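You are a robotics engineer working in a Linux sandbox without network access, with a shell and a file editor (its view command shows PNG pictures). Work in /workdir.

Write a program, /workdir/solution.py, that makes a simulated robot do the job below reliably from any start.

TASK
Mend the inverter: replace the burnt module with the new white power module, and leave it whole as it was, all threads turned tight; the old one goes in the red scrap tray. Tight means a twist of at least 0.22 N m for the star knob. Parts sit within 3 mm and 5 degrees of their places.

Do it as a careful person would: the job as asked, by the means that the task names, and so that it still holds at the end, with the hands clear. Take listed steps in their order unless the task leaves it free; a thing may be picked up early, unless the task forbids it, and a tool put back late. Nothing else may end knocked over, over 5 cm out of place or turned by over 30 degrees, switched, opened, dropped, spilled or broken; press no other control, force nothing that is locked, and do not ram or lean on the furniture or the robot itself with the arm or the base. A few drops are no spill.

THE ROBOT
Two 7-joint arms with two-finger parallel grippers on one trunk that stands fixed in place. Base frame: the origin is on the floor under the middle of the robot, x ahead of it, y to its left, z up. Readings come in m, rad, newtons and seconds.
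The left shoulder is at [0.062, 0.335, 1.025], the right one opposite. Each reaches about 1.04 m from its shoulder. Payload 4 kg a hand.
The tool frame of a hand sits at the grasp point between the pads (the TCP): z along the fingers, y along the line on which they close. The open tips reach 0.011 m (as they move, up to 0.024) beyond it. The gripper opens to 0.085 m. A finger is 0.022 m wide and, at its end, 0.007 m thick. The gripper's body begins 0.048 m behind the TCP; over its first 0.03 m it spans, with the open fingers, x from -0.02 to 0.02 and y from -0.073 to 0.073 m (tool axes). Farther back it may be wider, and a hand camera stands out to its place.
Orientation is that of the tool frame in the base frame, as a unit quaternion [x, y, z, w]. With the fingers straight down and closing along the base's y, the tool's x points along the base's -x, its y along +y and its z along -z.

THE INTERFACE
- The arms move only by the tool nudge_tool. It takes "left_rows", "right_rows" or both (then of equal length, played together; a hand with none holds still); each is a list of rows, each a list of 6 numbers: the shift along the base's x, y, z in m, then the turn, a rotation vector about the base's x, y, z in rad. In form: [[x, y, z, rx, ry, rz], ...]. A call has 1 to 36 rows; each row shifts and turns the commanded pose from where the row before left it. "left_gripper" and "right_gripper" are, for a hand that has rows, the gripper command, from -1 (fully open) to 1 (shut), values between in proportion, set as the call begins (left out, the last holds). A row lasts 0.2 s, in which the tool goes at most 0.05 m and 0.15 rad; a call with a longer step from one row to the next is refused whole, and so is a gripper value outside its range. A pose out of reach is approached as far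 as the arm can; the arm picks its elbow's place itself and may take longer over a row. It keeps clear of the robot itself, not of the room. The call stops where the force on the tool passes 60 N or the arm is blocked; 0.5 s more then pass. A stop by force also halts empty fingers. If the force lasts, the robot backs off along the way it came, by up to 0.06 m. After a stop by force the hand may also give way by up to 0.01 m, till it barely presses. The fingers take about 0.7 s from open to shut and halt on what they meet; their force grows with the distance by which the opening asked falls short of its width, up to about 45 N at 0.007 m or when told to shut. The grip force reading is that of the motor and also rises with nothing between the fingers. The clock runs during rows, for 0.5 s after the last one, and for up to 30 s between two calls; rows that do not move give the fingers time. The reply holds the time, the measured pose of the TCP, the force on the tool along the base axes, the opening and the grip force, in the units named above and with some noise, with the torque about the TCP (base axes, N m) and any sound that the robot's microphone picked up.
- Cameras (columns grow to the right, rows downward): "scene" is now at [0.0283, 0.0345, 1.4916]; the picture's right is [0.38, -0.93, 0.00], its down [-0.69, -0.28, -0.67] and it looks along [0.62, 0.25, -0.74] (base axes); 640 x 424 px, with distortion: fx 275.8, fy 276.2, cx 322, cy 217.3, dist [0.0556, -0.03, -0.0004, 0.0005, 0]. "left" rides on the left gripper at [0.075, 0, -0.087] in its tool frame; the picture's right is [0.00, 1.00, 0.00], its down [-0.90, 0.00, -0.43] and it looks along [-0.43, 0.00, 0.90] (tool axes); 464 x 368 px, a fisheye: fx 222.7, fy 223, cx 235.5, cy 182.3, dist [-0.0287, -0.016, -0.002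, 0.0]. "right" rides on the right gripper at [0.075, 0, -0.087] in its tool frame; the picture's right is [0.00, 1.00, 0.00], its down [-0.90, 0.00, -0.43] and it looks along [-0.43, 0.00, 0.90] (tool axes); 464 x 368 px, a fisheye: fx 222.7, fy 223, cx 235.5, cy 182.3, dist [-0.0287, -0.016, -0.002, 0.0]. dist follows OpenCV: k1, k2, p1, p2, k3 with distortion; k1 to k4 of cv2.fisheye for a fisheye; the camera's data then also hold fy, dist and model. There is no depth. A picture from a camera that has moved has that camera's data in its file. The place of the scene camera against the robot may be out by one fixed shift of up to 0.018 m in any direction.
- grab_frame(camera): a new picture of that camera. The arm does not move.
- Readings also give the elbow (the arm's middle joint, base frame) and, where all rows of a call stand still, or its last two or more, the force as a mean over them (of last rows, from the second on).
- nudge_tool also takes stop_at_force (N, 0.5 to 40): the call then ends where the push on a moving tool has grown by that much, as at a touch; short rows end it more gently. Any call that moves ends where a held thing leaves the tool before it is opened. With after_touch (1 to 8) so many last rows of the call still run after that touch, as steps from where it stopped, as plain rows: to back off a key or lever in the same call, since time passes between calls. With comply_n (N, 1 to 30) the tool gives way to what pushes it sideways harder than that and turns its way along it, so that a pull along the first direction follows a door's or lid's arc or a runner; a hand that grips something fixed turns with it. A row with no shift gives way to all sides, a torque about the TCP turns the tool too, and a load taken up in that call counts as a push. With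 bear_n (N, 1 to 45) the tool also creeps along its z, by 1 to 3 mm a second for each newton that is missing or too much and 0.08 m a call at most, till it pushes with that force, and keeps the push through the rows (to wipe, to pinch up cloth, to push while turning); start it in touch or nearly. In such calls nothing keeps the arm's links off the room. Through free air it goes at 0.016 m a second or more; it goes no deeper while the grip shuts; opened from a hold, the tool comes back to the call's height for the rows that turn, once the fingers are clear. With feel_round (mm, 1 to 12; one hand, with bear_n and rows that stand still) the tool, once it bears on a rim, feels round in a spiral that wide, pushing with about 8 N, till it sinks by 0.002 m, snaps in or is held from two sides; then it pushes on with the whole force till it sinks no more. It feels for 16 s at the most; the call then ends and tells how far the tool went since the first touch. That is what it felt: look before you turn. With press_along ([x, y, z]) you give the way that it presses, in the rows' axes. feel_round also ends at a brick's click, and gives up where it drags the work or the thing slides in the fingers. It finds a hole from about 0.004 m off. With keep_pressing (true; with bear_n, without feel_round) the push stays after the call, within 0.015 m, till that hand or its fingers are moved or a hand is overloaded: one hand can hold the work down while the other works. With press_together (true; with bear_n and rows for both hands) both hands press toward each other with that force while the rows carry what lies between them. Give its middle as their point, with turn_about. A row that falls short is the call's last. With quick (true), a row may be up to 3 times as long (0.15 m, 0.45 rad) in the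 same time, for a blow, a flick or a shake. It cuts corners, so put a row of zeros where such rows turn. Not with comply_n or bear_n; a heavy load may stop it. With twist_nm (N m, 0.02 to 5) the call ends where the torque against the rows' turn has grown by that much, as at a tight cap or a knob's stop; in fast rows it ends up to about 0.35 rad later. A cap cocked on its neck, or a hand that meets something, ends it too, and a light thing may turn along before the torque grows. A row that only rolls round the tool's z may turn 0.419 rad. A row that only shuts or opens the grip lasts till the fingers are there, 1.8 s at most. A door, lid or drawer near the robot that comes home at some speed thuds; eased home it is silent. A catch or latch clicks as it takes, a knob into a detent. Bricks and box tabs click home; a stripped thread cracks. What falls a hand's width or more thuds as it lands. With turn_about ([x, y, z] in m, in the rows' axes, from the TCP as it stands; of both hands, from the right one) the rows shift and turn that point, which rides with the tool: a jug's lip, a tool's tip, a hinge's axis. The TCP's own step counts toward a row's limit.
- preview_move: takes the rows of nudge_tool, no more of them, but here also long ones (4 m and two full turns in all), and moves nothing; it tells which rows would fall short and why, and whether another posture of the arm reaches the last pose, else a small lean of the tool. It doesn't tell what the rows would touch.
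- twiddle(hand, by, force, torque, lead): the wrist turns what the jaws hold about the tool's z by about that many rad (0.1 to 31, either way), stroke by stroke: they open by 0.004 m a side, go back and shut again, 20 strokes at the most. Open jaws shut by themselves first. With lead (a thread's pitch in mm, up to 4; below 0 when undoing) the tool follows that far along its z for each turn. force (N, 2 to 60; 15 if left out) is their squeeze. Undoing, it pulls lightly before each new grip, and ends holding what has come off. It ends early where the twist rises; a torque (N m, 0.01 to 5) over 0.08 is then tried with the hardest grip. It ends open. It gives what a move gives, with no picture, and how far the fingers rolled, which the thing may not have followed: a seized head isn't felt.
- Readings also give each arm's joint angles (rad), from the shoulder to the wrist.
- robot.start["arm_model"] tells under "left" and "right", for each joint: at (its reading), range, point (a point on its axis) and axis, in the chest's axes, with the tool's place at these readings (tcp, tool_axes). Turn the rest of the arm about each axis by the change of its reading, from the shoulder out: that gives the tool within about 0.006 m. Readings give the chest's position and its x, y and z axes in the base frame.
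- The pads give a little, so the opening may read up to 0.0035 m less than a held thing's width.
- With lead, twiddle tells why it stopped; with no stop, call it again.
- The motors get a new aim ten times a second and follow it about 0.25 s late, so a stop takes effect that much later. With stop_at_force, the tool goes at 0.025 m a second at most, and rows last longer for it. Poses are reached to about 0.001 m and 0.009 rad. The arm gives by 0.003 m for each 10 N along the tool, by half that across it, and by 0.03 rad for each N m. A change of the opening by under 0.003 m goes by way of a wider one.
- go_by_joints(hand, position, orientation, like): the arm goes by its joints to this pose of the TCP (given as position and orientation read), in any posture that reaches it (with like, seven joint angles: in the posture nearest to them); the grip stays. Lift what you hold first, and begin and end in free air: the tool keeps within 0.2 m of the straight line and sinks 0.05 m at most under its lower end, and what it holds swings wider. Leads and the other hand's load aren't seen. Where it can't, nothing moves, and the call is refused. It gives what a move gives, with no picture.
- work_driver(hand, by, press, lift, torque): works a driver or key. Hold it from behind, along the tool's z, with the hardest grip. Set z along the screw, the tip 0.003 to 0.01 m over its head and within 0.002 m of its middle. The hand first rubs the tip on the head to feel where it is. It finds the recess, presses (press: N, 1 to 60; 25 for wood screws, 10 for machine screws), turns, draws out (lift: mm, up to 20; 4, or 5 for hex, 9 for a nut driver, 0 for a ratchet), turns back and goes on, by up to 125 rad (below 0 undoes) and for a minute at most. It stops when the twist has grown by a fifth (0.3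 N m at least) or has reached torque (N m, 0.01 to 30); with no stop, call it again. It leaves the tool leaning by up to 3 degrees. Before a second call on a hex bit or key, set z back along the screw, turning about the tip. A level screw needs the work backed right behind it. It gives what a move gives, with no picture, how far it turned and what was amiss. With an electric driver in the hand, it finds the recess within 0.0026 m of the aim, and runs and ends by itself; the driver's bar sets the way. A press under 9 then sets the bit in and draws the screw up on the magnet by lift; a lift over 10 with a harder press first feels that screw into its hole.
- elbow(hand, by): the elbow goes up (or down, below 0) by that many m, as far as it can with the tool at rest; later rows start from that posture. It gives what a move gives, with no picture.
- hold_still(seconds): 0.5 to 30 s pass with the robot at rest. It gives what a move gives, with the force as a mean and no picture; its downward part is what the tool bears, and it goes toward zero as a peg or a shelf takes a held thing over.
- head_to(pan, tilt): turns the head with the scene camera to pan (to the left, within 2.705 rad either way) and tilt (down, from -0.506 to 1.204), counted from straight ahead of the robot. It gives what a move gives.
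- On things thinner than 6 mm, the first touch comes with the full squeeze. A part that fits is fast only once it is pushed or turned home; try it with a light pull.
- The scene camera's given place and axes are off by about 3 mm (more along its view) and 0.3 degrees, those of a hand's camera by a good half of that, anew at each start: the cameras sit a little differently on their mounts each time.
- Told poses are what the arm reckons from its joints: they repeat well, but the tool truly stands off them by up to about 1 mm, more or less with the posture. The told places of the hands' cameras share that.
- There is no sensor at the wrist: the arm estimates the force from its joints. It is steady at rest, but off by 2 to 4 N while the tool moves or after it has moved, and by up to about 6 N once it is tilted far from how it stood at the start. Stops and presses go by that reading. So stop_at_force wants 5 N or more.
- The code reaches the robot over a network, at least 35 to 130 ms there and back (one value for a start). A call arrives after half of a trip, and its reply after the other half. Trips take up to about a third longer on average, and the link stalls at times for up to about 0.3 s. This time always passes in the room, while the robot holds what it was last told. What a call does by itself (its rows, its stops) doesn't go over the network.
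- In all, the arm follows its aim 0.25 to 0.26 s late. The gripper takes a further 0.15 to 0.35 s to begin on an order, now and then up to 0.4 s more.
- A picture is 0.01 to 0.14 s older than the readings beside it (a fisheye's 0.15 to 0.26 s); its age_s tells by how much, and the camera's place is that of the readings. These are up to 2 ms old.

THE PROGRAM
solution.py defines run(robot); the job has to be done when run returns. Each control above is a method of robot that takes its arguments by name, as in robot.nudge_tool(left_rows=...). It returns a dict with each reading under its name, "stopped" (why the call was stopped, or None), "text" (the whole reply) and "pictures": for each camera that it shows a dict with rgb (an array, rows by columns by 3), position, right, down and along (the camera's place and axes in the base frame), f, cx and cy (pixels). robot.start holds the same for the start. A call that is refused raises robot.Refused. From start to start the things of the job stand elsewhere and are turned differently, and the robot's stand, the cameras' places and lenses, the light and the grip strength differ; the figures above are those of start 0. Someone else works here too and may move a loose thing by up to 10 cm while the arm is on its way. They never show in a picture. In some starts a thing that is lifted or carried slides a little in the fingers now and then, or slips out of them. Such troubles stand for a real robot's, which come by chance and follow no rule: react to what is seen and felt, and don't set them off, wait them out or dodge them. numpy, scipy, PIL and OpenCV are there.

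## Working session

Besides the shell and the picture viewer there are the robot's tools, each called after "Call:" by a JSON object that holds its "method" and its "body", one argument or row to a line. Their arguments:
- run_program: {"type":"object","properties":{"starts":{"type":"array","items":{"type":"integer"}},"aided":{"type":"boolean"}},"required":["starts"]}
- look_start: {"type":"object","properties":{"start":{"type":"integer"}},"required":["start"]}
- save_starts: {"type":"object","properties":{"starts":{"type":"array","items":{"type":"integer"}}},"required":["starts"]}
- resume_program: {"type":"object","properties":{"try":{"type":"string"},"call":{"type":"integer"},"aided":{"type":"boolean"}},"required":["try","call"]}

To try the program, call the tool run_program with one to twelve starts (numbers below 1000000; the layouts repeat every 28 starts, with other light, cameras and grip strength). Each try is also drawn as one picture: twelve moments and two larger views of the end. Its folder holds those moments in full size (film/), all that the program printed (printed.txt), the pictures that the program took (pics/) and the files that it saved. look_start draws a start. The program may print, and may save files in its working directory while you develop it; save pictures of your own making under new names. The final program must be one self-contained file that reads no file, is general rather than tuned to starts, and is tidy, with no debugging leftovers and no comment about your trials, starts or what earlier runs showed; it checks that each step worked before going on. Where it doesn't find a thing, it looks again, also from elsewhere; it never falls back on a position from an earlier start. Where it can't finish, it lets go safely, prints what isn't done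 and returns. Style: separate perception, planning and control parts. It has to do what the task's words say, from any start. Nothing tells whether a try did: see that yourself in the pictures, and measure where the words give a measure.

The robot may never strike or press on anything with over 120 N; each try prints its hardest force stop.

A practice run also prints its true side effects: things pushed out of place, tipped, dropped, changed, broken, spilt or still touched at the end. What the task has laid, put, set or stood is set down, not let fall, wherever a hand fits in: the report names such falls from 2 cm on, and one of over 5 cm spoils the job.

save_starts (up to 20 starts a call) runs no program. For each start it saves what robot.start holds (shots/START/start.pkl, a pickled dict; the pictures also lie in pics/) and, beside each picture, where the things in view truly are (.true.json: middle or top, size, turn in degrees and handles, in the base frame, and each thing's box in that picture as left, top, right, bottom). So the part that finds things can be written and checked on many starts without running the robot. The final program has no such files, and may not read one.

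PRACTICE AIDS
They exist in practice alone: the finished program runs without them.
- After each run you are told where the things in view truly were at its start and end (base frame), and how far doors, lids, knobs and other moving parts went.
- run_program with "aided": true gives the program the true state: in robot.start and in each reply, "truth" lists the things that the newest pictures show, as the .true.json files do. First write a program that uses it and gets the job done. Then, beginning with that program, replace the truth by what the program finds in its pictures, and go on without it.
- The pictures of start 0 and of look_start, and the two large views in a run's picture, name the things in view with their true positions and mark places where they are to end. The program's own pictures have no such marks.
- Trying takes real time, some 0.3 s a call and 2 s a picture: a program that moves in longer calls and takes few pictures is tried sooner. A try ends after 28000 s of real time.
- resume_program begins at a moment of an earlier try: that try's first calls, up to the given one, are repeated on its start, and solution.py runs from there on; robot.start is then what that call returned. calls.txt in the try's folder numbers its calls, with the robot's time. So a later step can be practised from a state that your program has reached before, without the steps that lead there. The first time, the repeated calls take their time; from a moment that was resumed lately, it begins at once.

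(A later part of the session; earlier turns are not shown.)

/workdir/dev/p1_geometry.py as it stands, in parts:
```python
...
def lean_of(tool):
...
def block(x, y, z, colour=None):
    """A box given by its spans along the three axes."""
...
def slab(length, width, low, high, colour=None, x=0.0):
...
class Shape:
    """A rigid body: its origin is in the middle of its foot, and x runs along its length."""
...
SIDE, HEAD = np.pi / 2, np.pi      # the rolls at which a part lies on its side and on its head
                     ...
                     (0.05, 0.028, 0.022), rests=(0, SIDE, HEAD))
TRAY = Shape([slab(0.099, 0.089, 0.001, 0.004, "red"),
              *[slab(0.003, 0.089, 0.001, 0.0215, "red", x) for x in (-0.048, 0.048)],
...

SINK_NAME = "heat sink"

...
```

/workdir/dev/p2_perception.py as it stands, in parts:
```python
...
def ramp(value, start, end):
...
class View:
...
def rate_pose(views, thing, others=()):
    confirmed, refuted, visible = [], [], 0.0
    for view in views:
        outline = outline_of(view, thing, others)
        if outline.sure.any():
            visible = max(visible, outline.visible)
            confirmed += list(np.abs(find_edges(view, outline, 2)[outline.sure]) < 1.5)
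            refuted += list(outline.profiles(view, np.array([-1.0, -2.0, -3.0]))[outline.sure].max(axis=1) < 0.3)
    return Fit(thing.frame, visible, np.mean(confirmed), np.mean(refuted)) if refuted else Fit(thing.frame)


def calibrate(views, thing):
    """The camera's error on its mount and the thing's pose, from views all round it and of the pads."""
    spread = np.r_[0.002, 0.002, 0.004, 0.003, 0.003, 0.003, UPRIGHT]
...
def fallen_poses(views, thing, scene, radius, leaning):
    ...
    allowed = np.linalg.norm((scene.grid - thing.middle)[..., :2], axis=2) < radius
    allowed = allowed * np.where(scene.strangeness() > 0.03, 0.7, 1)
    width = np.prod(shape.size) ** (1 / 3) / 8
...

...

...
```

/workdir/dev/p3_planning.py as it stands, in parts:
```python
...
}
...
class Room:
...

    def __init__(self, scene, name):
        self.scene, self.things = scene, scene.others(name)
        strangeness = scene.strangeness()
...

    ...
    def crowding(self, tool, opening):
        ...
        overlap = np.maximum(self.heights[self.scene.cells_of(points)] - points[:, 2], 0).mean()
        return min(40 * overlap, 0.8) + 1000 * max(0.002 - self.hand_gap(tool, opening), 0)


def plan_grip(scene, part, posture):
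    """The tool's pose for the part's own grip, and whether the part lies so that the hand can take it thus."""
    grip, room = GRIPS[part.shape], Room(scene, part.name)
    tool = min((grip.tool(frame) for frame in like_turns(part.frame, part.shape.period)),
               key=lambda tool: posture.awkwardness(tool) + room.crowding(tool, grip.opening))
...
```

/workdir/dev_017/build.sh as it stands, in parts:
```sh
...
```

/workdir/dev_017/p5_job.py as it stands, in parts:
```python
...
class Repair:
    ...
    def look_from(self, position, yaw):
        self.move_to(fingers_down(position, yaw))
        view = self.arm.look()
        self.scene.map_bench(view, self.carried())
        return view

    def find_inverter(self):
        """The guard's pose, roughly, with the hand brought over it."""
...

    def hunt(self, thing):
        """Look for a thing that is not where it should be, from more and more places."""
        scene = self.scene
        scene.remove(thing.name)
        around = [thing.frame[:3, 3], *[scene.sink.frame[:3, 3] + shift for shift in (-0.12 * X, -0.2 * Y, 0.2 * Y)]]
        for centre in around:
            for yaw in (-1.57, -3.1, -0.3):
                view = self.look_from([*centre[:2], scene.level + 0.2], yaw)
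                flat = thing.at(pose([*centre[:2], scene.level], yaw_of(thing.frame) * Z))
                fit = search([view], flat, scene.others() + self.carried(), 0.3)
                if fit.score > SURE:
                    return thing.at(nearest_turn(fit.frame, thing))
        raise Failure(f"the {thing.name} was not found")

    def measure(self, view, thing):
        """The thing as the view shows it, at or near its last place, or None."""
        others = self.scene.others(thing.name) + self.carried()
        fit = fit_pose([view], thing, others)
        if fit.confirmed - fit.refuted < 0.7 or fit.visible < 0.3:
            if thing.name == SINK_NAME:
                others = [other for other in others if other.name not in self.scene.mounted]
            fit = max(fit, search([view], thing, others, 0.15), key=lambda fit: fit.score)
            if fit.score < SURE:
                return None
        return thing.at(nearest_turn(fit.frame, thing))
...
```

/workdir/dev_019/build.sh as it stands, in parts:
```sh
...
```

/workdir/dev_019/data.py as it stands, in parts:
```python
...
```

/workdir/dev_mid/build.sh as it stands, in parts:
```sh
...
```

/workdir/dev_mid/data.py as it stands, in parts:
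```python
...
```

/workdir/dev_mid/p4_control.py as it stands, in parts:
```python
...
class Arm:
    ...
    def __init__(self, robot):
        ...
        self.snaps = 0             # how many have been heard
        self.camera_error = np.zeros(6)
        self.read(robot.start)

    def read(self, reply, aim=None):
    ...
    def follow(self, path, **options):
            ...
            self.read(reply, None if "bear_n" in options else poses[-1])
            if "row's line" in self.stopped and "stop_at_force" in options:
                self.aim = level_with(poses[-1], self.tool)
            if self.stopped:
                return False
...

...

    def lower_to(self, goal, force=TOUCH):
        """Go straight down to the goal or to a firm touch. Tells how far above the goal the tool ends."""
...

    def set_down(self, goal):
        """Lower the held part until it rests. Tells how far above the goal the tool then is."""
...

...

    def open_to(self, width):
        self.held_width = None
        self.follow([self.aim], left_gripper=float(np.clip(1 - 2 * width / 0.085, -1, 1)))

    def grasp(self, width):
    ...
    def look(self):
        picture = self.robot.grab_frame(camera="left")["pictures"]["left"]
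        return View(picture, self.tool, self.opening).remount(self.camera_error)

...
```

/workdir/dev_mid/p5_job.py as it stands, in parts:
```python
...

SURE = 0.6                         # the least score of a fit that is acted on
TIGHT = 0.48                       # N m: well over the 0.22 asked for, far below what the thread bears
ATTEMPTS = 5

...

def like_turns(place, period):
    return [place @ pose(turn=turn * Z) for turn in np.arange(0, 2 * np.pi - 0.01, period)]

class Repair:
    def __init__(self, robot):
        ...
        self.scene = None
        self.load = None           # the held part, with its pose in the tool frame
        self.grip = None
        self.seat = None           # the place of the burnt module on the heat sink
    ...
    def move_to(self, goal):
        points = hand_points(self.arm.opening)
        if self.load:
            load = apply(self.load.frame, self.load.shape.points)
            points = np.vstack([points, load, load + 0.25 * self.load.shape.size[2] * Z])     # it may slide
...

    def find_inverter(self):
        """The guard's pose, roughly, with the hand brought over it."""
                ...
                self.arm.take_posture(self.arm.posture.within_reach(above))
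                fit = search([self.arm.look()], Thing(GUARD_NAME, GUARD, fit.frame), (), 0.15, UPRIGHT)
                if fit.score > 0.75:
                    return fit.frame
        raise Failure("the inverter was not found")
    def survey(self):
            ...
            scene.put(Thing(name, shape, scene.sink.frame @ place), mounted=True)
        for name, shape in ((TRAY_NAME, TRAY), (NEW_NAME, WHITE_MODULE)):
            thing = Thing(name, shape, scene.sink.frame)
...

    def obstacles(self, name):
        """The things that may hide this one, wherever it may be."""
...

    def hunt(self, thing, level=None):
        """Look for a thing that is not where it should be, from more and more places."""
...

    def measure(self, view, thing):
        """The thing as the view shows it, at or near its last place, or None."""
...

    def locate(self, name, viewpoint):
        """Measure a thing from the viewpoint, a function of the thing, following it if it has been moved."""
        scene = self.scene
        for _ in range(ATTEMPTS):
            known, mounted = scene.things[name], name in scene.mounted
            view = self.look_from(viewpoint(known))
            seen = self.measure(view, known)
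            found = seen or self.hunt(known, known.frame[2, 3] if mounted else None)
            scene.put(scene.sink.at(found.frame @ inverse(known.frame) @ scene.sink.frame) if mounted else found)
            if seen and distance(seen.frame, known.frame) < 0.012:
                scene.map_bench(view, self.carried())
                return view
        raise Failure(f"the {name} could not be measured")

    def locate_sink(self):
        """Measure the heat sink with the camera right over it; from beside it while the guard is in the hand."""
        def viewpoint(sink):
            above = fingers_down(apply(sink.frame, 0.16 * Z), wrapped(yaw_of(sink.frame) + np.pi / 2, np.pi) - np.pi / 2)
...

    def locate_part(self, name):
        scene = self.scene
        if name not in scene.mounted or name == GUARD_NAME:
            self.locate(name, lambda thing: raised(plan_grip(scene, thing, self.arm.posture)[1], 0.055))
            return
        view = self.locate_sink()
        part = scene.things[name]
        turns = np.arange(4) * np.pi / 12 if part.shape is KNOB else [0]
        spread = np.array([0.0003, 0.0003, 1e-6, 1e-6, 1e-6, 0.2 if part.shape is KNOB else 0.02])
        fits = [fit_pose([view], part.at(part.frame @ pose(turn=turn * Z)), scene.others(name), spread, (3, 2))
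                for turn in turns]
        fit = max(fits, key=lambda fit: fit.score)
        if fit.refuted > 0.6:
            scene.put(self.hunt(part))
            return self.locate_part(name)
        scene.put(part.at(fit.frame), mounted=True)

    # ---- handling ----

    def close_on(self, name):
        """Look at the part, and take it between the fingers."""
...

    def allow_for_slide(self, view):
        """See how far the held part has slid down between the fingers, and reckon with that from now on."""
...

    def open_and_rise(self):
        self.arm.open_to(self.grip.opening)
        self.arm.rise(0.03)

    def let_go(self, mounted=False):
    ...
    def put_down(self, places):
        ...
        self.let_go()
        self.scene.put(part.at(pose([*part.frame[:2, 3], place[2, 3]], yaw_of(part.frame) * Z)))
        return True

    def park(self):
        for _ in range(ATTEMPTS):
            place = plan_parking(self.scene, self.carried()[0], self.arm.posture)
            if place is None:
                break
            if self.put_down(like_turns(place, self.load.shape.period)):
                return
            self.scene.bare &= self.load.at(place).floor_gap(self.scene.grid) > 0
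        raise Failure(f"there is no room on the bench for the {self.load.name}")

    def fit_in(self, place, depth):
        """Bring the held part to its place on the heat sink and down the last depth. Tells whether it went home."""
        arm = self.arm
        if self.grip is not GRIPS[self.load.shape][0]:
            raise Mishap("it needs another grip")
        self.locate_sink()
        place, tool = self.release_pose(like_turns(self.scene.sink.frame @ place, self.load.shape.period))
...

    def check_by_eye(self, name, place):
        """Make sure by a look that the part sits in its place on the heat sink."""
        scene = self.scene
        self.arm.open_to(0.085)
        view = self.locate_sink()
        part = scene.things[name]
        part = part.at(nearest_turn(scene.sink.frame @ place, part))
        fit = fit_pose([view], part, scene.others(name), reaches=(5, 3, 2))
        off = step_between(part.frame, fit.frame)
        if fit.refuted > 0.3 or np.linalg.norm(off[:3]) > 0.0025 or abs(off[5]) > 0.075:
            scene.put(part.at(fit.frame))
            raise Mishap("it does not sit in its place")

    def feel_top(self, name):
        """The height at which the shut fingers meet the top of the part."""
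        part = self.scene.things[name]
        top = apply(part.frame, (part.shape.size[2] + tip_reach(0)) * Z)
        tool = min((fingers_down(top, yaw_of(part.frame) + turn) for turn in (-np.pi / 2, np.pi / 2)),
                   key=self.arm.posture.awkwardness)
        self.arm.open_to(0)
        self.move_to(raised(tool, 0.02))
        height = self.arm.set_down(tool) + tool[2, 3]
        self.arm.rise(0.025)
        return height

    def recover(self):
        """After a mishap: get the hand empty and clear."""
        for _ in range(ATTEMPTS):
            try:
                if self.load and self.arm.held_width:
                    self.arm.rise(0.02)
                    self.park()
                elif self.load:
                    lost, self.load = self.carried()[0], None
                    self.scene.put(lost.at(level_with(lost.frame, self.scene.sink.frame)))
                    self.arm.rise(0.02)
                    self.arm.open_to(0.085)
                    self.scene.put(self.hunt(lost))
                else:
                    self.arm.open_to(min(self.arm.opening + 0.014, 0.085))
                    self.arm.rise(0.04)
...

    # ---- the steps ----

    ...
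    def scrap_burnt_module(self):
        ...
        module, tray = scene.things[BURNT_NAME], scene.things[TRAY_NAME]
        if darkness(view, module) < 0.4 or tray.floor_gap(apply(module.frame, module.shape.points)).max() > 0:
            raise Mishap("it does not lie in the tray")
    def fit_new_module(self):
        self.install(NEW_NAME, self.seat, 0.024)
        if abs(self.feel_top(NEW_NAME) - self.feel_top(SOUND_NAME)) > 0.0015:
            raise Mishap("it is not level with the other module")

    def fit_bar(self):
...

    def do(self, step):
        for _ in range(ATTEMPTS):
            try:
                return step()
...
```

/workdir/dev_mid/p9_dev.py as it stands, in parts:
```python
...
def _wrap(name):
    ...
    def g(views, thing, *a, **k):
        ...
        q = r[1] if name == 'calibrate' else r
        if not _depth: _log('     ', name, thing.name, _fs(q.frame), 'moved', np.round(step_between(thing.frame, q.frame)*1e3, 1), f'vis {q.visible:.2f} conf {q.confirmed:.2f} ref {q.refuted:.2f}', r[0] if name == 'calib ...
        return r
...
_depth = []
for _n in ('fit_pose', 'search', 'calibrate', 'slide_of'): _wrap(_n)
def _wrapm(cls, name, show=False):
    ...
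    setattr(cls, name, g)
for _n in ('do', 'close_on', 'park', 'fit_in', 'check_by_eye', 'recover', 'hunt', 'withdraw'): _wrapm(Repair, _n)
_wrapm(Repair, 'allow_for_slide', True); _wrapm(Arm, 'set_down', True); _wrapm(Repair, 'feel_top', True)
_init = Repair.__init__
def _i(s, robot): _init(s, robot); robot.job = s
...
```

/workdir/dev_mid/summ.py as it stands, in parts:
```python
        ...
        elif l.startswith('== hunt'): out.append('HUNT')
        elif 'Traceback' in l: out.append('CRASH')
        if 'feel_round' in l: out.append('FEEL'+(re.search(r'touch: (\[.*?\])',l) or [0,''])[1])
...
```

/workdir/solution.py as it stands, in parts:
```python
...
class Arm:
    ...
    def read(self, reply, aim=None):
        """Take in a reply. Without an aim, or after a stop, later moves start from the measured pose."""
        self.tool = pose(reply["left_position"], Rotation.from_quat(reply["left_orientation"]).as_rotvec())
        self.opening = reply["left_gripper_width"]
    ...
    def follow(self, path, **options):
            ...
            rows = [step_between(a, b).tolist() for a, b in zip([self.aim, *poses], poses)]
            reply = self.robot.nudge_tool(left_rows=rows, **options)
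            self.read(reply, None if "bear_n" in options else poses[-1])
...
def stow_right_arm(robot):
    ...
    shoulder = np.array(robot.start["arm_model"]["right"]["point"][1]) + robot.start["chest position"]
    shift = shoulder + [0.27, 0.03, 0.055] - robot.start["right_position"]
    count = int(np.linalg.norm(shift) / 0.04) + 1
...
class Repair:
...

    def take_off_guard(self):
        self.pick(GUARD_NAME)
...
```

```bash
cd /workdir && export OMP_NUM_THREADS=1; python3 - <<'E'
p='dev/p3_planning.py'; s=open(p).read()
s=s.replace('''        return min(40 * overlap, 0.8) + 1000 * max(0.002 - self.hand_gap(tool, opening), 0)
''','''        return min(40 * overlap, 0.8) + 1000 * max(0.002 - self.hand_gap(tool, opening), 0)

    def viewpoint(self, tool, opening, posture):
        """This pose to look from, raised as far as the hand needs to keep clear of everything."""
        poses = [posture.within_reach(raised(tool, height)) for height in np.arange(0, 0.2, 0.01)]
        return next((at for at in poses if self.crowding(raised(at, -0.01), opening) < 0.05), poses[-1])
''')
s=s.replace("def __init__(self, scene, name):\n        self.scene, self.things","def __init__(self, scene, name=None):\n        self.scene, self.things")
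open(p,'w').write(s)

p='dev/p2_perception.py'; s=open(p).read()
s=s.replace("allowed = allowed * np.where(scene.strangeness() > 0.03, 0.7, 1)","allowed = allowed * ramp(scene.strangeness(), 0.065, 0.02)")
open(p,'w').write(s)

p='dev/p4_control.py'; s=open(p).read()
s=s.replace('''        self.camera_error = np.zeros(6)
''','''        self.camera_error = np.zeros(6)
        self.bench_tone = None     # as the hand's camera sees it
''')
s=s.replace('''            if "row's line" in self.stopped and "stop_at_force" in options:
                self.aim = level_with(poses[-1], self.tool)
''','')
a=s.index('    def lower_to'); b=s.index('    def set_down')
s=s[:a]+'''    def back_off(self):
        self.follow(straight_path(self.aim, standoff(self.aim), 0.005))

    def lower_to(self, goal, force=TOUCH, up=Z):
        """Go straight down to the goal or to a firm touch. Tells how far above the goal the tool ends."""
        def height(frame):
            return step_between(goal, frame)[:3] @ up

        for _ in range(3):
            before = height(self.tool)
            arrived = self.follow(straight_path(pose(height(self.aim) * up) @ goal, goal, 0.004), stop_at_force=force)
            if "row's line" in self.stopped:
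                self.aim = pose(height(self.tool) * up) @ goal
            if arrived or before - height(self.tool) < 0.001:
                break
        return height(self.tool)

'''+s[b:]
s=s.replace('''    def open_to(self, width):
        self.held_width = None
        self.follow([self.aim], left_gripper=float(np.clip(1 - 2 * width / 0.085, -1, 1)))
''','''    def drag(self, shift):
        """Slide what lies under the fingertips along with them."""
        self.follow(straight_path(self.aim, pose(shift) @ self.aim, 0.003), bear_n=5, press_along=[0, 0, -1])

    def open_to(self, width):
        """Set the opening. Tells whether the fingers got there."""
        self.held_width = None
        self.follow([self.aim], left_gripper=float(np.clip(1 - 2 * width / 0.085, -1, 1)))
        if abs(self.opening - width) > 0.003 and not self.stopped:
            self.follow([self.aim] * 5)
        if self.stopped or self.opening < width - 0.003:
            raise Mishap("the fingers did not open")
''').replace('"""Set the opening. Tells whether the fingers got there."""\n        ','')
s=s.replace("View(picture, self.tool, self.opening).remount","View(picture, self.tool, self.opening, self.bench_tone).remount")
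open(p,'w').write(s)

p='dev/p5_job.py'; s=open(p).read()
def rep(a,b,n=1):
    global s
    assert s.count(a)>=1,a
    s=s.replace(a,b)
def cut(a,b,new):
    global s
    i=s.index(a); j=s.index(b,i); s=s[:i]+new+s[j:]
cut('def like_turns','class Repair','')
rep('''SURE = 0.6                         # the least score of a fit that is acted on
''','''SURE = 0.6                         # the least score of a fit that is acted on
LIKELY = 0.43                      # the same for a fallen part, which is fitted in three close views
''')
rep('''        self.load = None           # the held part, with its pose in the tool frame
''','''        self.in_work = None        # the name of the part that the present step handles
        self.load = None           # the held part, with its pose in the tool frame
''')
rep("points = hand_points(self.arm.opening)","points = hand_and_wrist(self.arm.opening).points")
rep("load = apply(self.load.frame, self.load.shape.points)","load = self.load.points")
rep('''    def find_inverter(self):''','''    def look_round(self, centre, height, offset=0.0):
        """Views of a spot from three sides."""
        arm, views = self.arm, []
        for yaw in arm.posture.bearing(centre) + np.array([-0.35, -2.45, -4.5])[::1 if arm.joints[6] < -0.7 else -1]:
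            tool = fingers_down([*centre[:2], self.scene.level + height], yaw) @ pose(offset * X)
            views.append(self.look_from(Room(self.scene).viewpoint(tool, arm.opening, arm.posture)))
            self.scene.map_bench(views[-1], self.carried())
        return views

    def find_inverter(self):''')
rep('''                fit = search([self.arm.look()], Thing(GUARD_NAME, GUARD, fit.frame), (), 0.15, UPRIGHT)
                if fit.score > 0.75:
''','''                view = self.arm.look()
                fit = search([view], Thing(GUARD_NAME, GUARD, fit.frame), (), 0.15, UPRIGHT)
                if fit.score > 0.75:
                    self.arm.bench_tone = bench_tone_around(view, Scene(fit.frame @ inverse(GUARD_PLACE)).sink)
''')
cut('''        for name, shape in ((TRAY_NAME, TRAY), (NEW_NAME''','''    def obstacles''','''        for view in views:
            scene.map_bench(view)
        for name, shape in ((TRAY_NAME, TRAY), (NEW_NAME, WHITE_MODULE)):
            thing = Thing(name, shape, scene.sink.frame)
            fit = search(views[:3], thing, scene.others(), 0.4)
            if fit.score > SURE:
                scene.put(thing.at(fit.frame))
            else:
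                self.hunt(thing)

''')
cut('    def hunt(','    def measure','''    def hunt(self, thing):
        """Look for a thing that has fallen or been moved: round its last place, and then elsewhere."""
        scene = self.scene
        for centre in [thing.middle, *[scene.sink.middle + shift for shift in (-0.12 * X, -0.2 * Y, 0.2 * Y)]]:
            views = self.look_round(centre, 0.21)
            guess = thing.at(pose([*centre[:2], scene.level], yaw_of(thing.frame) * Z))
            if thing.shape in GRIPS:
                if any(map(self.inspect, distinct(fallen_poses(views, guess, scene, 0.3, False), 0.04)[:3])):
                    return
            elif (fit := search(views, guess, self.obstacles(thing.name), 0.3)).score > SURE:
                return scene.put(thing.at(nearest_turn(fit.frame, thing)))
        raise Failure(f"the {thing.name} was not found")

    def inspect(self, part):
        """Measure from close by how a part lies, which may be any way round. Tells whether it is about there."""
        scene = self.scene
        scene.put(part)
        views = self.look_round(part.middle, max(0.13, part.points[:, 2].max() - scene.level + 0.06), 0.04)
        fit = fit_fallen(views, part, scene)
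        on_stud = part.shape is KNOB and np.linalg.norm((fit.frame - scene.sink.frame)[:2, 3]) < 0.005
        scene.put(part.at(fit.frame), mounted=on_stud)
        return fit.score > LIKELY

''')
cut('    def locate(self','    def locate_sink','''    def locate(self, name, viewpoint):
        """Measure a thing from the viewpoint, a function of the thing, following it if it has been moved."""
        scene = self.scene
        for _ in range(ATTEMPTS):
            known = scene.things[name]
            view = self.look_from(viewpoint(known))
            seen = self.measure(view, known)
            if seen:
                scene.put(seen)
            else:
                self.hunt(known)
            if distance(seen.frame, known.frame) < 0.012 if seen else known.shape in GRIPS:
                scene.map_bench(view, self.carried())
                return view
        raise Failure(f"the {name} could not be measured")

''')
cut('    def locate_part','    # ---- handling','''    def locate_part(self, name):
        scene, arm = self.scene, self.arm

        def over_its_grip(part):
            return Room(scene).viewpoint(raised(plan_grip(scene, part, arm.posture)[0], 0.055), arm.opening, arm.posture)

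        if name in scene.mounted:
            view = self.locate_sink()
            part = scene.things[name]
            turns = np.arange(4) * np.pi / 12 if part.shape is KNOB else [0]
            spread = np.array([0.0003, 0.0003, 1e-6, 1e-6, 1e-6, 0.2 if part.shape is KNOB else 0.02])
            fit = max((fit_pose([view], part.at(part.frame @ pose(turn=turn * Z)), scene.others(name), spread, (3, 2))
                       for turn in turns), key=lambda fit: fit.score)
            scene.put(part.at(fit.frame), mounted=True)
            if fit.refuted > 0.6:
                self.hunt(part)
        elif tilt_of(scene.things[name].frame) < 0.1:
            self.locate(name, over_its_grip)

''')
cut('    def close_on','    def allow_for_slide','''    def close_at(self, grip, tool):
        arm, self.grip = self.arm, grip
        arm.open_to(grip.opening)
        self.move_to(standoff(tool))
        if arm.lower_to(tool, 10, -tool[:3, 2]) > 0.003:
            raise Mishap("the fingers met something on the way down")
        arm.grasp(grip.width)

    def close_on(self, name):
        """Look at the part, stand it up in a free place if need be, and take it between the fingers."""
        scene, self.in_work = self.scene, name
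        for _ in range(2 * ATTEMPTS):
            self.arm.open_to(0.085)
            self.locate_part(name)
            part = scene.things[name]
            tool, free = plan_grip(scene, part, self.arm.posture)
            if free or name in scene.mounted:
                self.close_at(GRIPS[part.shape], tool)
                return part
            self.rearrange(part)
        raise Failure(f"the {name} could not be stood up")

    def rearrange(self, part):
        """Roll or carry a part toward standing upright in a free place; drag it if it cannot be taken."""
        scene, arm = self.scene, self.arm
        if plan := plan_regrip(scene, part, arm.posture):
            handling, place = plan
            self.close_at(handling.grip, part.frame @ handling.held)
            self.lift(part)
            self.move_to(raised(place @ handling.held, 0.03))
            arm.set_down(place @ handling.held)
            self.let_go()
        elif plan := plan_drag(scene, part, arm.posture):
            tool, shift = plan
            self.touch(tool)
            arm.drag(shift)
            arm.rise(0.03)
            scene.put(part.at(pose(shift) @ part.frame))
        else:
            raise Failure(f"the hand cannot get at the {part.name}")
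        self.move_to(level_with(arm.aim, raised(scene.sink.frame, 0.16)))
        arm.open_to(0.085)
        part = scene.things[part.name]
        if not self.inspect(part):
            self.hunt(part)

    def lift(self, part):
        """Note how the gripped part lies in the hand, and take it up, clear of whatever it sat on."""
        start, mounted = self.arm.tool, part.name in self.scene.mounted
        self.load = part.at(inverse(start) @ part.frame)
        if self.grip is GRIPS[part.shape]:
            self.load.frame[1, 3] = 0
        self.scene.remove(part.name)
        if not self.arm.rise(0.02, stop_at_force=20):
            self.arm.lower_to(start)
            self.let_go(mounted)
            raise Mishap("it is stuck")

    def pick(self, name):
        part = self.close_on(name)
        fit = fit_pose([self.arm.look()], part, self.scene.others(name), IN_PLACE, (4, 2))
        self.lift(part.at(fit.frame) if fit.confirmed > 0.5 else part)

''')
rep('''    def open_and_rise(self):
        self.arm.open_to(self.grip.opening)
        self.arm.rise(0.03)
''','''    def release(self):
        self.arm.open_to(self.grip.opening)
        self.arm.back_off()
''')
rep('open_and_rise','release')
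rep("self.scene.put(part.at(pose([*part.frame[:2, 3], place[2, 3]], yaw_of(part.frame) * Z)))","self.scene.put(part.at(place))")
cut('    def park(','    def fit_in','''    def park(self):
        scene = self.scene
        for _, place in parking_places(Room(scene), self.carried()[0], self.arm.posture):
            if self.put_down(like_turns(place, self.load.shape.period) if tilt_of(place) < 0.1 else [place]):
                return
        raise Failure(f"there is no room on the bench for the {self.load.name}")

''')
rep('''        if self.grip is not GRIPS[self.load.shape][0]:
            raise Mishap("it needs another grip")
''','')
cut('    def check_by_eye','    # ---- the steps','''    def check_by_eye(self, name, place):
        """Make sure by a look that the part sits in its place on the heat sink."""
        scene = self.scene
        self.arm.open_to(0.085)
        view = self.locate_sink()
        part = scene.things[name]
        part = part.at(nearest_turn(scene.sink.frame @ place, part))
        fit = fit_pose([view], part, scene.others(name), reaches=(5, 3, 2))
        off = step_between(part.frame, fit.frame)
        if fit.refuted > 0.3 or np.linalg.norm(off[:3]) > 0.0025 or abs(off[5]) > 0.075:
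            scene.put(part.at(fit.frame))
            raise Mishap(f"the {name} does not sit in its place")

    def touch(self, tool):
        """Bring the shut fingers down on what should meet them at this pose. Tells the height at which it does."""
        self.arm.open_to(0)
        self.move_to(raised(tool, 0.02))
        return self.arm.set_down(tool) + tool[2, 3]

    def feel_top(self, name):
        part = self.scene.things[name]
        top = apply(part.frame, (part.shape.size[2] + tip_reach(0)) * Z)
        height = self.touch(min((fingers_down(top, yaw_of(part.frame) + turn) for turn in (-np.pi / 2, np.pi / 2)),
                                key=self.arm.posture.awkwardness))
        self.arm.rise(0.025)
        return height

    def free_hand(self):
        """Set down what is held, or note about where it has fallen, and take the hand clear."""
        arm = self.arm
        if self.load and arm.held_width:
            arm.rise(0.02)
            return self.park()
        if self.load:
            lost, self.load = self.carried()[0], None
            self.scene.put(lost.at(level_with(lost.frame, self.scene.sink.frame)))
        elif arm.opening > 0.005:
            arm.open_to(min(arm.opening + 0.014, 0.085))
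        arm.back_off()

    def recover(self):
        """After a mishap: get the hand empty, and see where the part in work has got to."""
        for _ in range(ATTEMPTS):
            try:
                self.free_hand()
                if self.in_work and self.in_work not in self.scene.mounted:
                    self.move_to(level_with(self.arm.aim, raised(self.scene.sink.frame, 0.21)))
                    self.arm.open_to(0.085)
                    self.hunt(self.scene.things[self.in_work])
                return
            except (Mishap, self.robot.Refused) as mishap:
                print(f"  while recovering: {mishap}")
        raise Failure("the hand could not be freed")

''')
rep("tray.floor_gap(apply(module.frame, module.shape.points))","tray.floor_gap(module.points)")
rep('''> 0.0015:
            raise Mishap("it is not level''','''> 0.0015:
            self.scene.mounted.remove(NEW_NAME)
            raise Mishap("it is not level''')
rep('''    def do(self, step):
''','''    def do(self, step):
        self.in_work = None
''')
open(p,'w').write(s)

p='dev/p9_dev.py'; s=open(p).read()
rep("('fit_pose', 'search', 'calibrate', 'slide_of')","('fit_pose', 'search', 'calibrate', 'slide_of', 'fit_fallen')")
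rep("'recover', 'hunt', 'withdraw')","'recover', 'hunt', 'withdraw', 'inspect', 'rearrange')")
rep("_init = Repair.__init__","""def _wrapp(name):
    f = globals()[name]
    def g(scene, part, posture):
        r = f(scene, part, posture)
        if name == 'plan_regrip' and r: h, pl = r; _log('      PLAN', part.name, _fs(part.frame), f'roll {np.degrees(tilt_of(part.frame)):.0f} w{h.grip.width*1e3:.0f} lean {np.degrees(lean_of(part.frame @ h.held)):.0f}>{np.degrees(lean_of(pl @ h.held)):.0f} to roll {np.degrees(tilt_of(pl)):.0f}', np.round(pl[:2, 3]*1e3))
        else: _log('      PLAN', name, part.name, r and r[1])
        return r
    globals()[name] = g
_wrapp('plan_regrip'); _wrapp('plan_drag')
_init = Repair.__init__""")
rep("f'vis {q.visible:.2f}","f'roll {np.degrees(tilt_of(q.frame)):.0f} vis {q.visible:.2f}")
open(p,'w').write(s)
E
dev/build.sh dev; python3 -m pyflakes solution.py 2>&1 | head; cat > /tmp/t5.py <<'E'
exec(open('/workdir/dev/vis.py').read())
for run in sorted(glob.glob('/workdir/runs/0[12][09]*')):
    run=run.split('/')[-1]
    if not os.path.exists(f'/workdir/runs/{run}/p012.pkl'): continue
    d=load(run,'p005'); v=View(list(d['pictures'].values())[0],toolof(d['state']),0.085); sink=Thing('s',SINK,load(run,'p012')['things']['heat sink'])
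    g=Thing('g',GUARD,sink.frame@pose(PLATE*Z)); f=search([v],g.at(pose([.004,.003,.008])@g.frame),(),0.15,UPRIGHT)
    d=load(run,'p003'); v3=View(list(d['pictures'].values())[0]); f3=search([v3],g.at(pose([.04,.03,.02])@g.frame),(),0.4,UPRIGHT)
    print(run[-2:],bench_tone_around(v,sink)[:2].round(2),tone_of(run)[:2].round(2),'%.2f %.2f'%(f.score,f3.score),end=' | ')
E
python3 /tmp/t5.py
```

```text
1779 ../solution.py
python3.13: No module named pyflakes
10 [-0.27 -0.12] [-0.25 -0.11] 0.95 0.95 | 11 [-0.15 -0.21] [-0.15 -0.21] 0.98 0.94 | 18 [-0.19 -0.16] [-0.19 -0.15] 0.97 0.96 | 19 [-0.15 -0.25] [-0.15 -0.25] 0.96 0.93 | 20 [-0.26 -0.11] [-0.26 -0.1 ] 0.97 0.95 | 21 [-0.11 -0.24] [-0.11 -0.25] 0.97 0.91 | 22 [-0.13 -0.22] [-0.13 -0.22] 0.94 0.91 | 24 [-0.21 -0.12] [-0.21 -0.12] 0.99 0.98 | 25 [-0.23 -0.16] [-0.22 -0.15] 0.98 0.94 | 26 [-0.19 -0.1 ] [-0.19 -0.1 ] 0.98 0.97 | 27 [-0.15 -0.11] [-0.15 -0.11] 0.95 0.94 | t6 [-0.2  -0.13] [-0.19 -0.12] 0.98 0.91 | 28 [-0.21 -0.14] [-0.2  -0.13] 0.98 0.92 | 29 [-0.45 -0.01] [-0.44 -0.01] 0.97 0.93 | 30 [-0.15 -0.18] [-0.15 -0.18] 0.94 0.88 | 31 [-0.22 -0.13] [-0.22 -0.13] 0.98 0.89 | 32 [-0.19 -0.17] [-0.19 -0.17] 0.98 0.94 | 33 [-0.2  -0.14] [-0.19 -0.13] 0.97 0.97 | 34 [-0.14 -0.19] [-0.14 -0.19] 0.97 0.95 | 35 [-0.13 -0.16] [-0.13 -0.16] 0.98 0.90 | 36 [-0.19 -0.15] [-0.19 -0.15] 0.91 0.86 | 37 [-0.19 -0.14] [-0.18 -0.13] 0.98 0.99 | 38 [-0.18 -0.16] [-0.17 -0.16] 0.98 0.94 | 39 [-0.15 -0.18] [-0.15 -0.18] 0.96 0.94 | 
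```

```bash
cd /workdir && export OMP_NUM_THREADS=1; cat > /tmp/t6.py <<'E'
exec(open('/workdir/dev/vis.py').read())
import re,collections
from multiprocessing import Pool
KEY={'scrap tray':'tray','new module':'white','knob':'knob','burnt module':'burnt','heat sink':'sink'}
def one(run):
    out=[];n=None;step='';done=set()
    for l in open(f'/workdir/runs/{run}/log.txt'):
        if l.startswith('== do'): step=l.split()[2]
        if ' PIC ' in l: n=int(l.split()[0])
        m=re.search(r'(fit_pose|search) ([a-z ]+?) \[(.*?)\] yaw (\S+).*vis (\S+) conf (\S+) ref (\S+)',l)
        if m and m[2] in KEY and (n,m[2]) not in done and step!='survey' and not (m[2]=='knob' and step!='fit_knob'):
            done.add((n,m[2])); v,o,d=shot(run,f'p{n:03d}')
            if m[2] not in o: continue
            th=o[m[2]]; oth=[t for k,t in o.items() if k!=m[2]]
            F=pose(np.array(m[3].split(),float)/1e3,np.radians(float(m[4]))*Z)
            f=fit_pose([v],th.at(F),oth)
            out.append((step,m[2],'grip' if v.opening<0.08 and not d['load'] else '',float(m[6])-float(m[7]),f.confirmed-f.refuted,distance(F,f.frame)*1e3))
    # survey searches
    V=[shot(run,n) for n in ('p008','p010','p012')]; d=load(run,'p%03d'%[int(l.split()[0]) for l in open(f'/workdir/runs/{run}/log.txt') if ' PIC ' in l][6])
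    views=[v[0].remount(d['mount']) for v in V]; T={k:Thing(k,NM[k],F) for k,F in d['things'].items()}
    for k in ('scrap tray','new module'):
        f=search(views,T[k].at(T['heat sink'].frame),[t for a,t in T.items() if a not in ('scrap tray','new module')],0.4)
        out.append(('survey',k,'',0,f.score,distance(f.frame,T[k].frame)*1e3))
    return out
if __name__=='__main__':
    cv2.setNumThreads(1)
    with Pool(2) as p: L=sum(p.map(one,[r.split('/')[-1] for r in sorted(glob.glob('/workdir/runs/019*'))]),[])
    D=collections.defaultdict(list)
    for a in L: D[a[:3]].append(a[3:])
    for k,v in D.items(): v=np.array(v); print(k,len(v),'old',np.percentile(v[:,0],[0,50]).round(2),'new',np.percentile(v[:,1],[0,10,50]).round(2),'moved',np.percentile(v[:,2],[50,100]).round(1))
E
time python3 /tmp/t6.py
```

```text
multiprocessing.pool.RemoteTraceback: 
"""
Traceback (most recent call last):
  File "/tmp/t6.py", line 22, in one
    f=search(views,T[k].at(T['heat sink'].frame),[t for a,t in T.items() if a not in ('scrap tray','new module')],0.4)
                   ~^^^
KeyError: 'scrap tray'
"""

The above exception was the direct cause of the following exception:

Traceback (most recent call last):
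  File "/tmp/t6.py", line 27, in <module>
    with Pool(2) as p: L=sum(p.map(one,[r.split('/')[-1] for r in sorted(glob.glob('/workdir/runs/019*'))]),[])
                             ~~~~~^^^^^^^^^^^^^^^^^^^^^^^^^^^^^^^^^^^^^^^^^^^^^^^^^^^^^^^^^^^^^^^^^^^^^^^^^
KeyError: 'scrap tray'

real	0m58.615s
user	1m32.016s
sys	0m1.563s
```

```bash
cd /workdir && export OMP_NUM_THREADS=1; python3 - <<'E'
s=open('/tmp/t6.py').read()
s=s.replace("d=load(run,'p%03d'%[int(l.split()[0]) for l in open(f'/workdir/runs/{run}/log.txt') if ' PIC ' in l][6])","d=next(x for x in (load(*a) for a in shots(run)) if 'new module' in x['things'] and 'scrap tray' in x['things'])")
open('/tmp/t6.py','w').write(s)
E
time python3 /tmp/t6.py
```

```text
('take_off_knob', 'heat sink', '') 12 old [0.97 1.  ] new [0.99 1.   1.  ] moved [0.  0.1]
('take_off_bar', 'heat sink', '') 12 old [0.96 1.  ] new [1. 1. 1.] moved [0.  0.1]
('find_burnt_module', 'heat sink', '') 11 old [0.96 1.  ] new [0.99 1.   1.  ] moved [0.  0.1]
('scrap_burnt_module', 'heat sink', '') 11 old [0.97 1.  ] new [1. 1. 1.] moved [0.  0.1]
('scrap_burnt_module', 'burnt module', '') 11 old [0.09 0.18] new [0.51 0.51 0.53] moved [2.3 2.6]
('scrap_burnt_module', 'burnt module', 'grip') 11 old [0.49 0.56] new [0.46 0.49 0.51] moved [1.3 3.4]
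('scrap_burnt_module', 'scrap tray', '') 22 old [0.72 0.87] new [0.64 0.67 0.81] moved [0.1 0.5]
('fit_new_module', 'new module', '') 12 old [0.95 1.  ] new [0.79 0.83 1.  ] moved [0.1 0.7]
('fit_new_module', 'new module', 'grip') 12 old [0.78 0.95] new [0.59 0.68 0.84] moved [0.4 1.1]
('fit_new_module', 'heat sink', '') 12 old [0.93 0.99] new [0.98 0.99 1.  ] moved [0.  0.1]
('fit_bar', 'heat sink', '') 22 old [0.95 1.  ] new [0.99 1.   1.  ] moved [0.  0.1]
('fit_knob', 'knob', '') 11 old [0.94 0.99] new [0.94 0.94 0.99] moved [0.  0.1]
('fit_knob', 'knob', 'grip') 11 old [0.53 0.62] new [0.33 0.36 0.45] moved [0.1 0.2]
('fit_knob', 'heat sink', '') 11 old [0.96 1.  ] new [0.99 1.   1.  ] moved [0.  0.1]
('tighten_knob', 'heat sink', '') 22 old [0.94 1.  ] new [0.99 1.   1.  ] moved [0.  0.1]
('fit_guard', 'heat sink', '') 22 old [0.91 1.  ] new [0.99 0.99 1.  ] moved [0.  0.1]
('survey', 'scrap tray', '') 12 old [0. 0.] new [0.39 0.53 0.7 ] moved [2.  5.8]
('survey', 'new module', '') 12 old [0. 0.] new [0.99 1.   1.  ] moved [0.2 1.3]
real	0m56.072s
user	1m46.465s
sys	0m1.552s
```

```bash
cd /workdir && export OMP_NUM_THREADS=1; cat > /tmp/t7.py <<'E'
exec(open('/workdir/dev/vis.py').read())
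ims=[]
def crop(v,im,centre,half,sc):
    c=((v.project(np.array(centre))+0.5)*sc).astype(int)
    return cv2.getRectSubPix(im,(2*half,2*half),(float(c[0]),float(c[1])))
for run in ('019_start10','019_start20'):
    d=next(x for x in (load(*a) for a in shots(run)) if 'new module' in x['things'] and 'scrap tray' in x['things'])
    T={k:Thing(k,NM[k],F) for k,F in d['things'].items()}
    for n in ('p008','p010','p012'):
        v=shot(run,n)[0].remount(d['mount']); t=T['scrap tray']; oth=[x for x in T.values() if x is not t]
        print(rate_pose([v],t,oth))
        ims.append(crop(v,draw(v,[t],oth,3),t.middle,190,3))
grid(ims,3,'/tmp/a.png')
E
python3 /tmp/t7.py | grep -o "visible.*"
```

```text
visible=np.float64(0.717391304347826), confirmed=np.float64(0.6727272727272727), refuted=np.float64(0.0))
visible=np.float64(1.0), confirmed=np.float64(0.8223350253807107), refuted=np.float64(0.07614213197969544))
visible=np.float64(0.7735042735042735), confirmed=np.float64(0.8674033149171271), refuted=np.float64(0.04419889502762431))
visible=np.float64(0.7304347826086957), confirmed=np.float64(0.7261904761904762), refuted=np.float64(0.0))
visible=np.float64(1.0), confirmed=np.float64(0.8020304568527918), refuted=np.float64(0.050761421319796954))
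visible=np.float64(0.782051282051282), confirmed=np.float64(0.7595628415300546), refuted=np.float64(0.06557377049180328))
```

View /tmp/a.png

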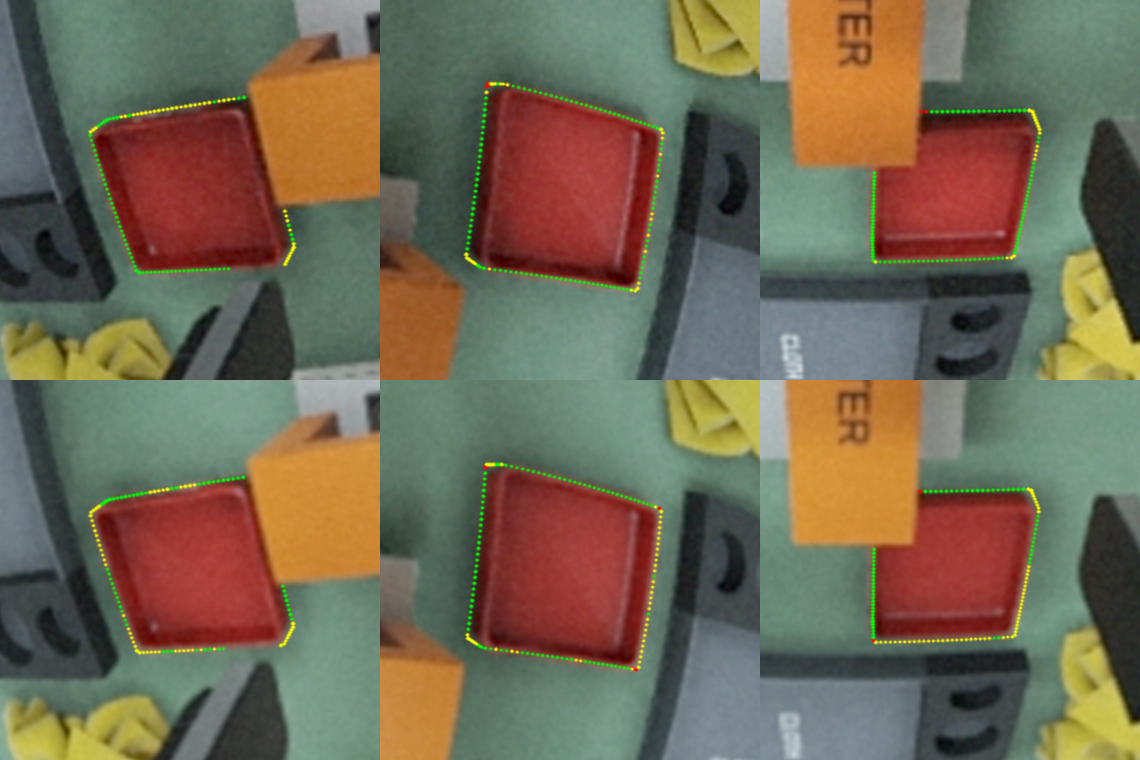

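```bash
cd /workdir && export OMP_NUM_THREADS=1; grep -h "search scrap tray" runs/019*/log.txt | sed 's/.*vis/vis/' | tr '\n' ';'; cat > /tmp/t8.py <<'E'
exec(open('/workdir/dev/vis.py').read())
from multiprocessing import Pool
def tray(a,b,lo,hi,c):
    return Shape([slab(2*a-0.004,2*b-0.004,lo,0.004,"red"),*[slab(0.003,2*(b-c),lo,hi,"red",x) for x in (-a+.0015,a-.0015)],
        *[block((-a+c,a-c),(y-.0015,y+.0015),(lo,hi),"red") for y in (-b+.0015,b-.0015)]],(0.1,0.09,0.022))
C=[(0.0495,0.0445,0.001,0.0215,0),(0.0495,0.0445,0.001,0.0215,0.003),(0.049,0.044,0.001,0.0215,0.002),(0.049,0.044,0.003,0.0215,0.002),(0.0485,0.0435,0.002,0.0215,0.002),(0.0495,0.0445,0.003,0.0205,0.003),(0.049,0.044,0.002,0.0205,0.003)]
def one(run):
    d=next(x for x in (load(*a) for a in shots(run)) if 'new module' in x['things'] and 'scrap tray' in x['things'])
    T={k:Thing(k,NM[k],F) for k,F in d['things'].items()}; V=[shot(run,n)[0].remount(d['mount']) for n in ('p008','p010','p012')]
    t=T.pop('scrap tray'); oth=list(T.values())
    return [fit_pose(V,Thing('t',tray(*c),t.frame),oth).score for c in C]+[fit_pose(V,t.at(t.frame@pose(turn=SIDE*Z)),oth).score,search(V,t.at(T['heat sink'].frame),oth,0.4).score]
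if __name__=='__main__':
    cv2.setNumThreads(1)
    with Pool(2) as p: L=np.array(p.map(one,[r.split('/')[-1] for r in sorted(glob.glob('/workdir/runs/019*'))]))
    print(); print(L.round(2))
E
python3 /tmp/t8.py
```

```text
vis 1.00 conf 0.85 ref 0.02 ;vis 0.98 conf 0.85 ref 0.02 ;vis 1.00 conf 0.73 ref 0.07 ;vis 0.89 conf 0.84 ref 0.06 ;vis 1.00 conf 0.79 ref 0.02 ;vis 1.00 conf 0.84 ref 0.04 ;vis 1.00 conf 0.87 ref 0.02 ;vis 1.00 conf 0.85 ref 0.03 ;vis 1.00 conf 0.68 ref 0.06 ;vis 1.00 conf 0.70 ref 0.08 ;vis 1.00 conf 0.62 ref 0.06 ;vis 0.64 conf 0.71 ref 0.00 ;vis 1.00 conf 0.49 ref 0.17 ;vis 0.53 conf 0.80 ref 0.07 ;vis 1.00 conf 0.00 ref 1.00 ;vis 0.74 conf 0.82 ref 0.06 ;vis 1.00 conf 0.72 ref 0.07 ;
[[0.77 0.92 0.96 0.97 0.97 0.94 0.96 0.21 0.76]
 [0.75 0.89 0.96 0.97 0.96 0.95 0.97 0.33 0.74]
 [0.66 0.88 0.92 0.9  0.97 0.93 0.97 0.21 0.68]
 [0.69 0.8  0.89 0.91 0.94 0.9  0.94 0.26 0.74]
 [0.65 0.82 0.95 0.96 0.98 0.97 0.99 0.19 0.66]
 [0.69 0.91 0.95 0.97 0.98 0.96 0.98 0.22 0.74]
 [0.74 0.91 0.96 0.96 0.98 0.96 0.97 0.34 0.73]
 [0.72 0.94 0.95 0.96 0.98 0.96 0.98 0.2  0.77]
 [0.59 0.78 0.89 0.89 0.92 0.86 0.98 0.26 0.6 ]
 [0.52 0.7  0.87 0.9  0.94 0.88 0.94 0.38 0.52]
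 [0.53 0.62 0.74 0.81 0.87 0.74 0.83 0.32 0.39]
 [0.64 0.84 0.95 0.95 0.98 0.94 0.98 0.21 0.66]]
```

```bash
cd /workdir && export OMP_NUM_THREADS=1; python3 - <<'E'
p='dev/p1_geometry.py'; s=open(p).read()
a=s.index('TRAY = Shape'); b=s.index('SINK_NAME =')
s=s[:a]+'''TRAY = Shape([slab(0.093, 0.083, 0.002, 0.004, "red"),
              *[slab(0.003, 0.083, 0.002, 0.0215, "red", x) for x in (-0.047, 0.047)],
              *[block((-0.0465, 0.0465), (y - 0.0015, y + 0.0015), (0.002, 0.0215), "red") for y in (-0.042, 0.042)]],
             (0.1, 0.09, 0.022))

'''+s[b:]
open(p,'w').write(s)
E
python3 /tmp/t6.py | grep "tray"
dev/build.sh dev
```

```text
('scrap_burnt_module', 'scrap tray', '') 22 old [0.72 0.87] new [0.77 0.82 0.94] moved [0.6 1.2]
('survey', 'scrap tray', '') 12 old [0. 0.] new [0.87 0.92 0.97] moved [1.3 1.9]
1779 ../solution.py
```

```bash
cd /workdir && cat > dev/h_slip.py <<'E'

# ---- harness: forced drops, to practise the recovery ----
_DROPS, _TILT, _ONLY = 2, 0.6, None
class _Dropper:
    def __init__(s, r):
        s.r = r; s.start = r.start; s.Refused = r.Refused; s.outer = None
        s.rng = np.random.default_rng(int(abs(r.start['left_position'][0] * 1e4 + r.start['right_position'][1] * 1e7)))
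        steps = _ONLY or ['take_off_guard', 'take_off_knob', 'take_off_bar', 'scrap_burnt_module', 'fit_new_module', 'fit_new_module', 'fit_bar', 'fit_knob', 'fit_guard']
        s.plan = {k: int(s.rng.integers(0, 2 if k.startswith('take') else 4)) for k in s.rng.choice(steps, _DROPS, replace=False)}
        _print('drops', {str(k): v for k, v in s.plan.items()})
    def __getattr__(s, n): return getattr(s.r, n)
    def nudge_tool(s, **k):
        job = s.outer.job; step = _STEP[0]
        if not (step in s.plan and job.load and job.arm.held_width and 'left_gripper' not in k and 'bear_n' not in k and len(k.get('left_rows', [])) >= 4):
            return s.r.nudge_tool(**k)
        rows = k['left_rows']
        if s.plan[step] > 0 and np.sum(rows, 0)[2] > -0.03 + 0 * 1 or (s.plan[step] > 0 and not step.startswith('take')):
            s.plan[step] -= 1
            return s.r.nudge_tool(**k)
        del s.plan[step]
        n = int(s.rng.integers(1, len(rows)))
        d = s.r.nudge_tool(**{**k, 'left_rows': rows[:n]})
        if d['stopped']: return d
        g = float(np.clip(1 - 2 * (job.arm.held_width + 0.012) / 0.085, -1, 1)); tilt = s.rng.random() < _TILT and d['left_position'][2] > 0.81 and 'stop_at_force' not in k
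        if tilt:
            a = s.rng.uniform(0, 2 * np.pi); m = s.rng.uniform(0.2, 0.5) / 4; up = 0.011 if job.load.shape is GUARD else 0.004
            r = np.array([0, 0, up, m * np.cos(a), m * np.sin(a), 0])
            s.r.nudge_tool(left_rows=[[0, 0, up, 0, 0, 0]] * 2 + [r.tolist()] * 4); s.r.nudge_tool(left_rows=[[0] * 6], left_gripper=g)
            s.r.nudge_tool(left_rows=[(r * [1, 1, 0, -1, -1, 0]).tolist()] * 4)
        else:
            s.r.nudge_tool(left_rows=rows[n:n + 4] if 'stop_at_force' not in k else [[0] * 6], left_gripper=g)
        _log('FORCED DROP', step, 'tilted' if tilt else '', d['left_position'])
        d = s.r.nudge_tool(left_rows=[[0] * 6] * 4, left_gripper=1)
        return {**d, 'stopped': 'the held thing left the tool'}
_STEP = ['']
_do = Repair.do
def _do2(s, step): _STEP[0] = step.__name__; return _do(s, step)
Repair.do = _do2
def run(robot):
    d = _Dropper(robot); d.outer = _Rob(d)
    try: _run(d.outer)
    except Exception as e: _log(_tb.format_exc()); _print('CRASH', repr(e))
E
python3 - <<'E'
p='/workdir/dev/summ.py'; s=open(p).read()
s=s.replace("        elif 'Traceback'","""        elif l.startswith('FORCED'): out.append('DROP')
        elif 'PLAN' in l: out.append('{'+re.sub(r'.*tilt \\S+ ','',l.strip()).replace('roll ','r').replace('lean ','l').replace('PLAN plan_','')+'}')
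        elif 'fit_fallen' in l: m=re.search(r'roll (\\d+) vis (\\S+) conf (\\S+) ref (\\S+)',l); out.append('F(r%s %.2f)'%(m[1],(float(m[3])-float(m[4]))*min(float(m[2])/.8,1)))
        elif 'Traceback'""")
open(p,'w').write(s)
E
dev/build.sh dev && cat dev/h_slip.py >> solution.py && python3 -c "import ast;ast.parse(open('/workdir/solution.py').read())"
```

```text
1779 ../solution.py
```

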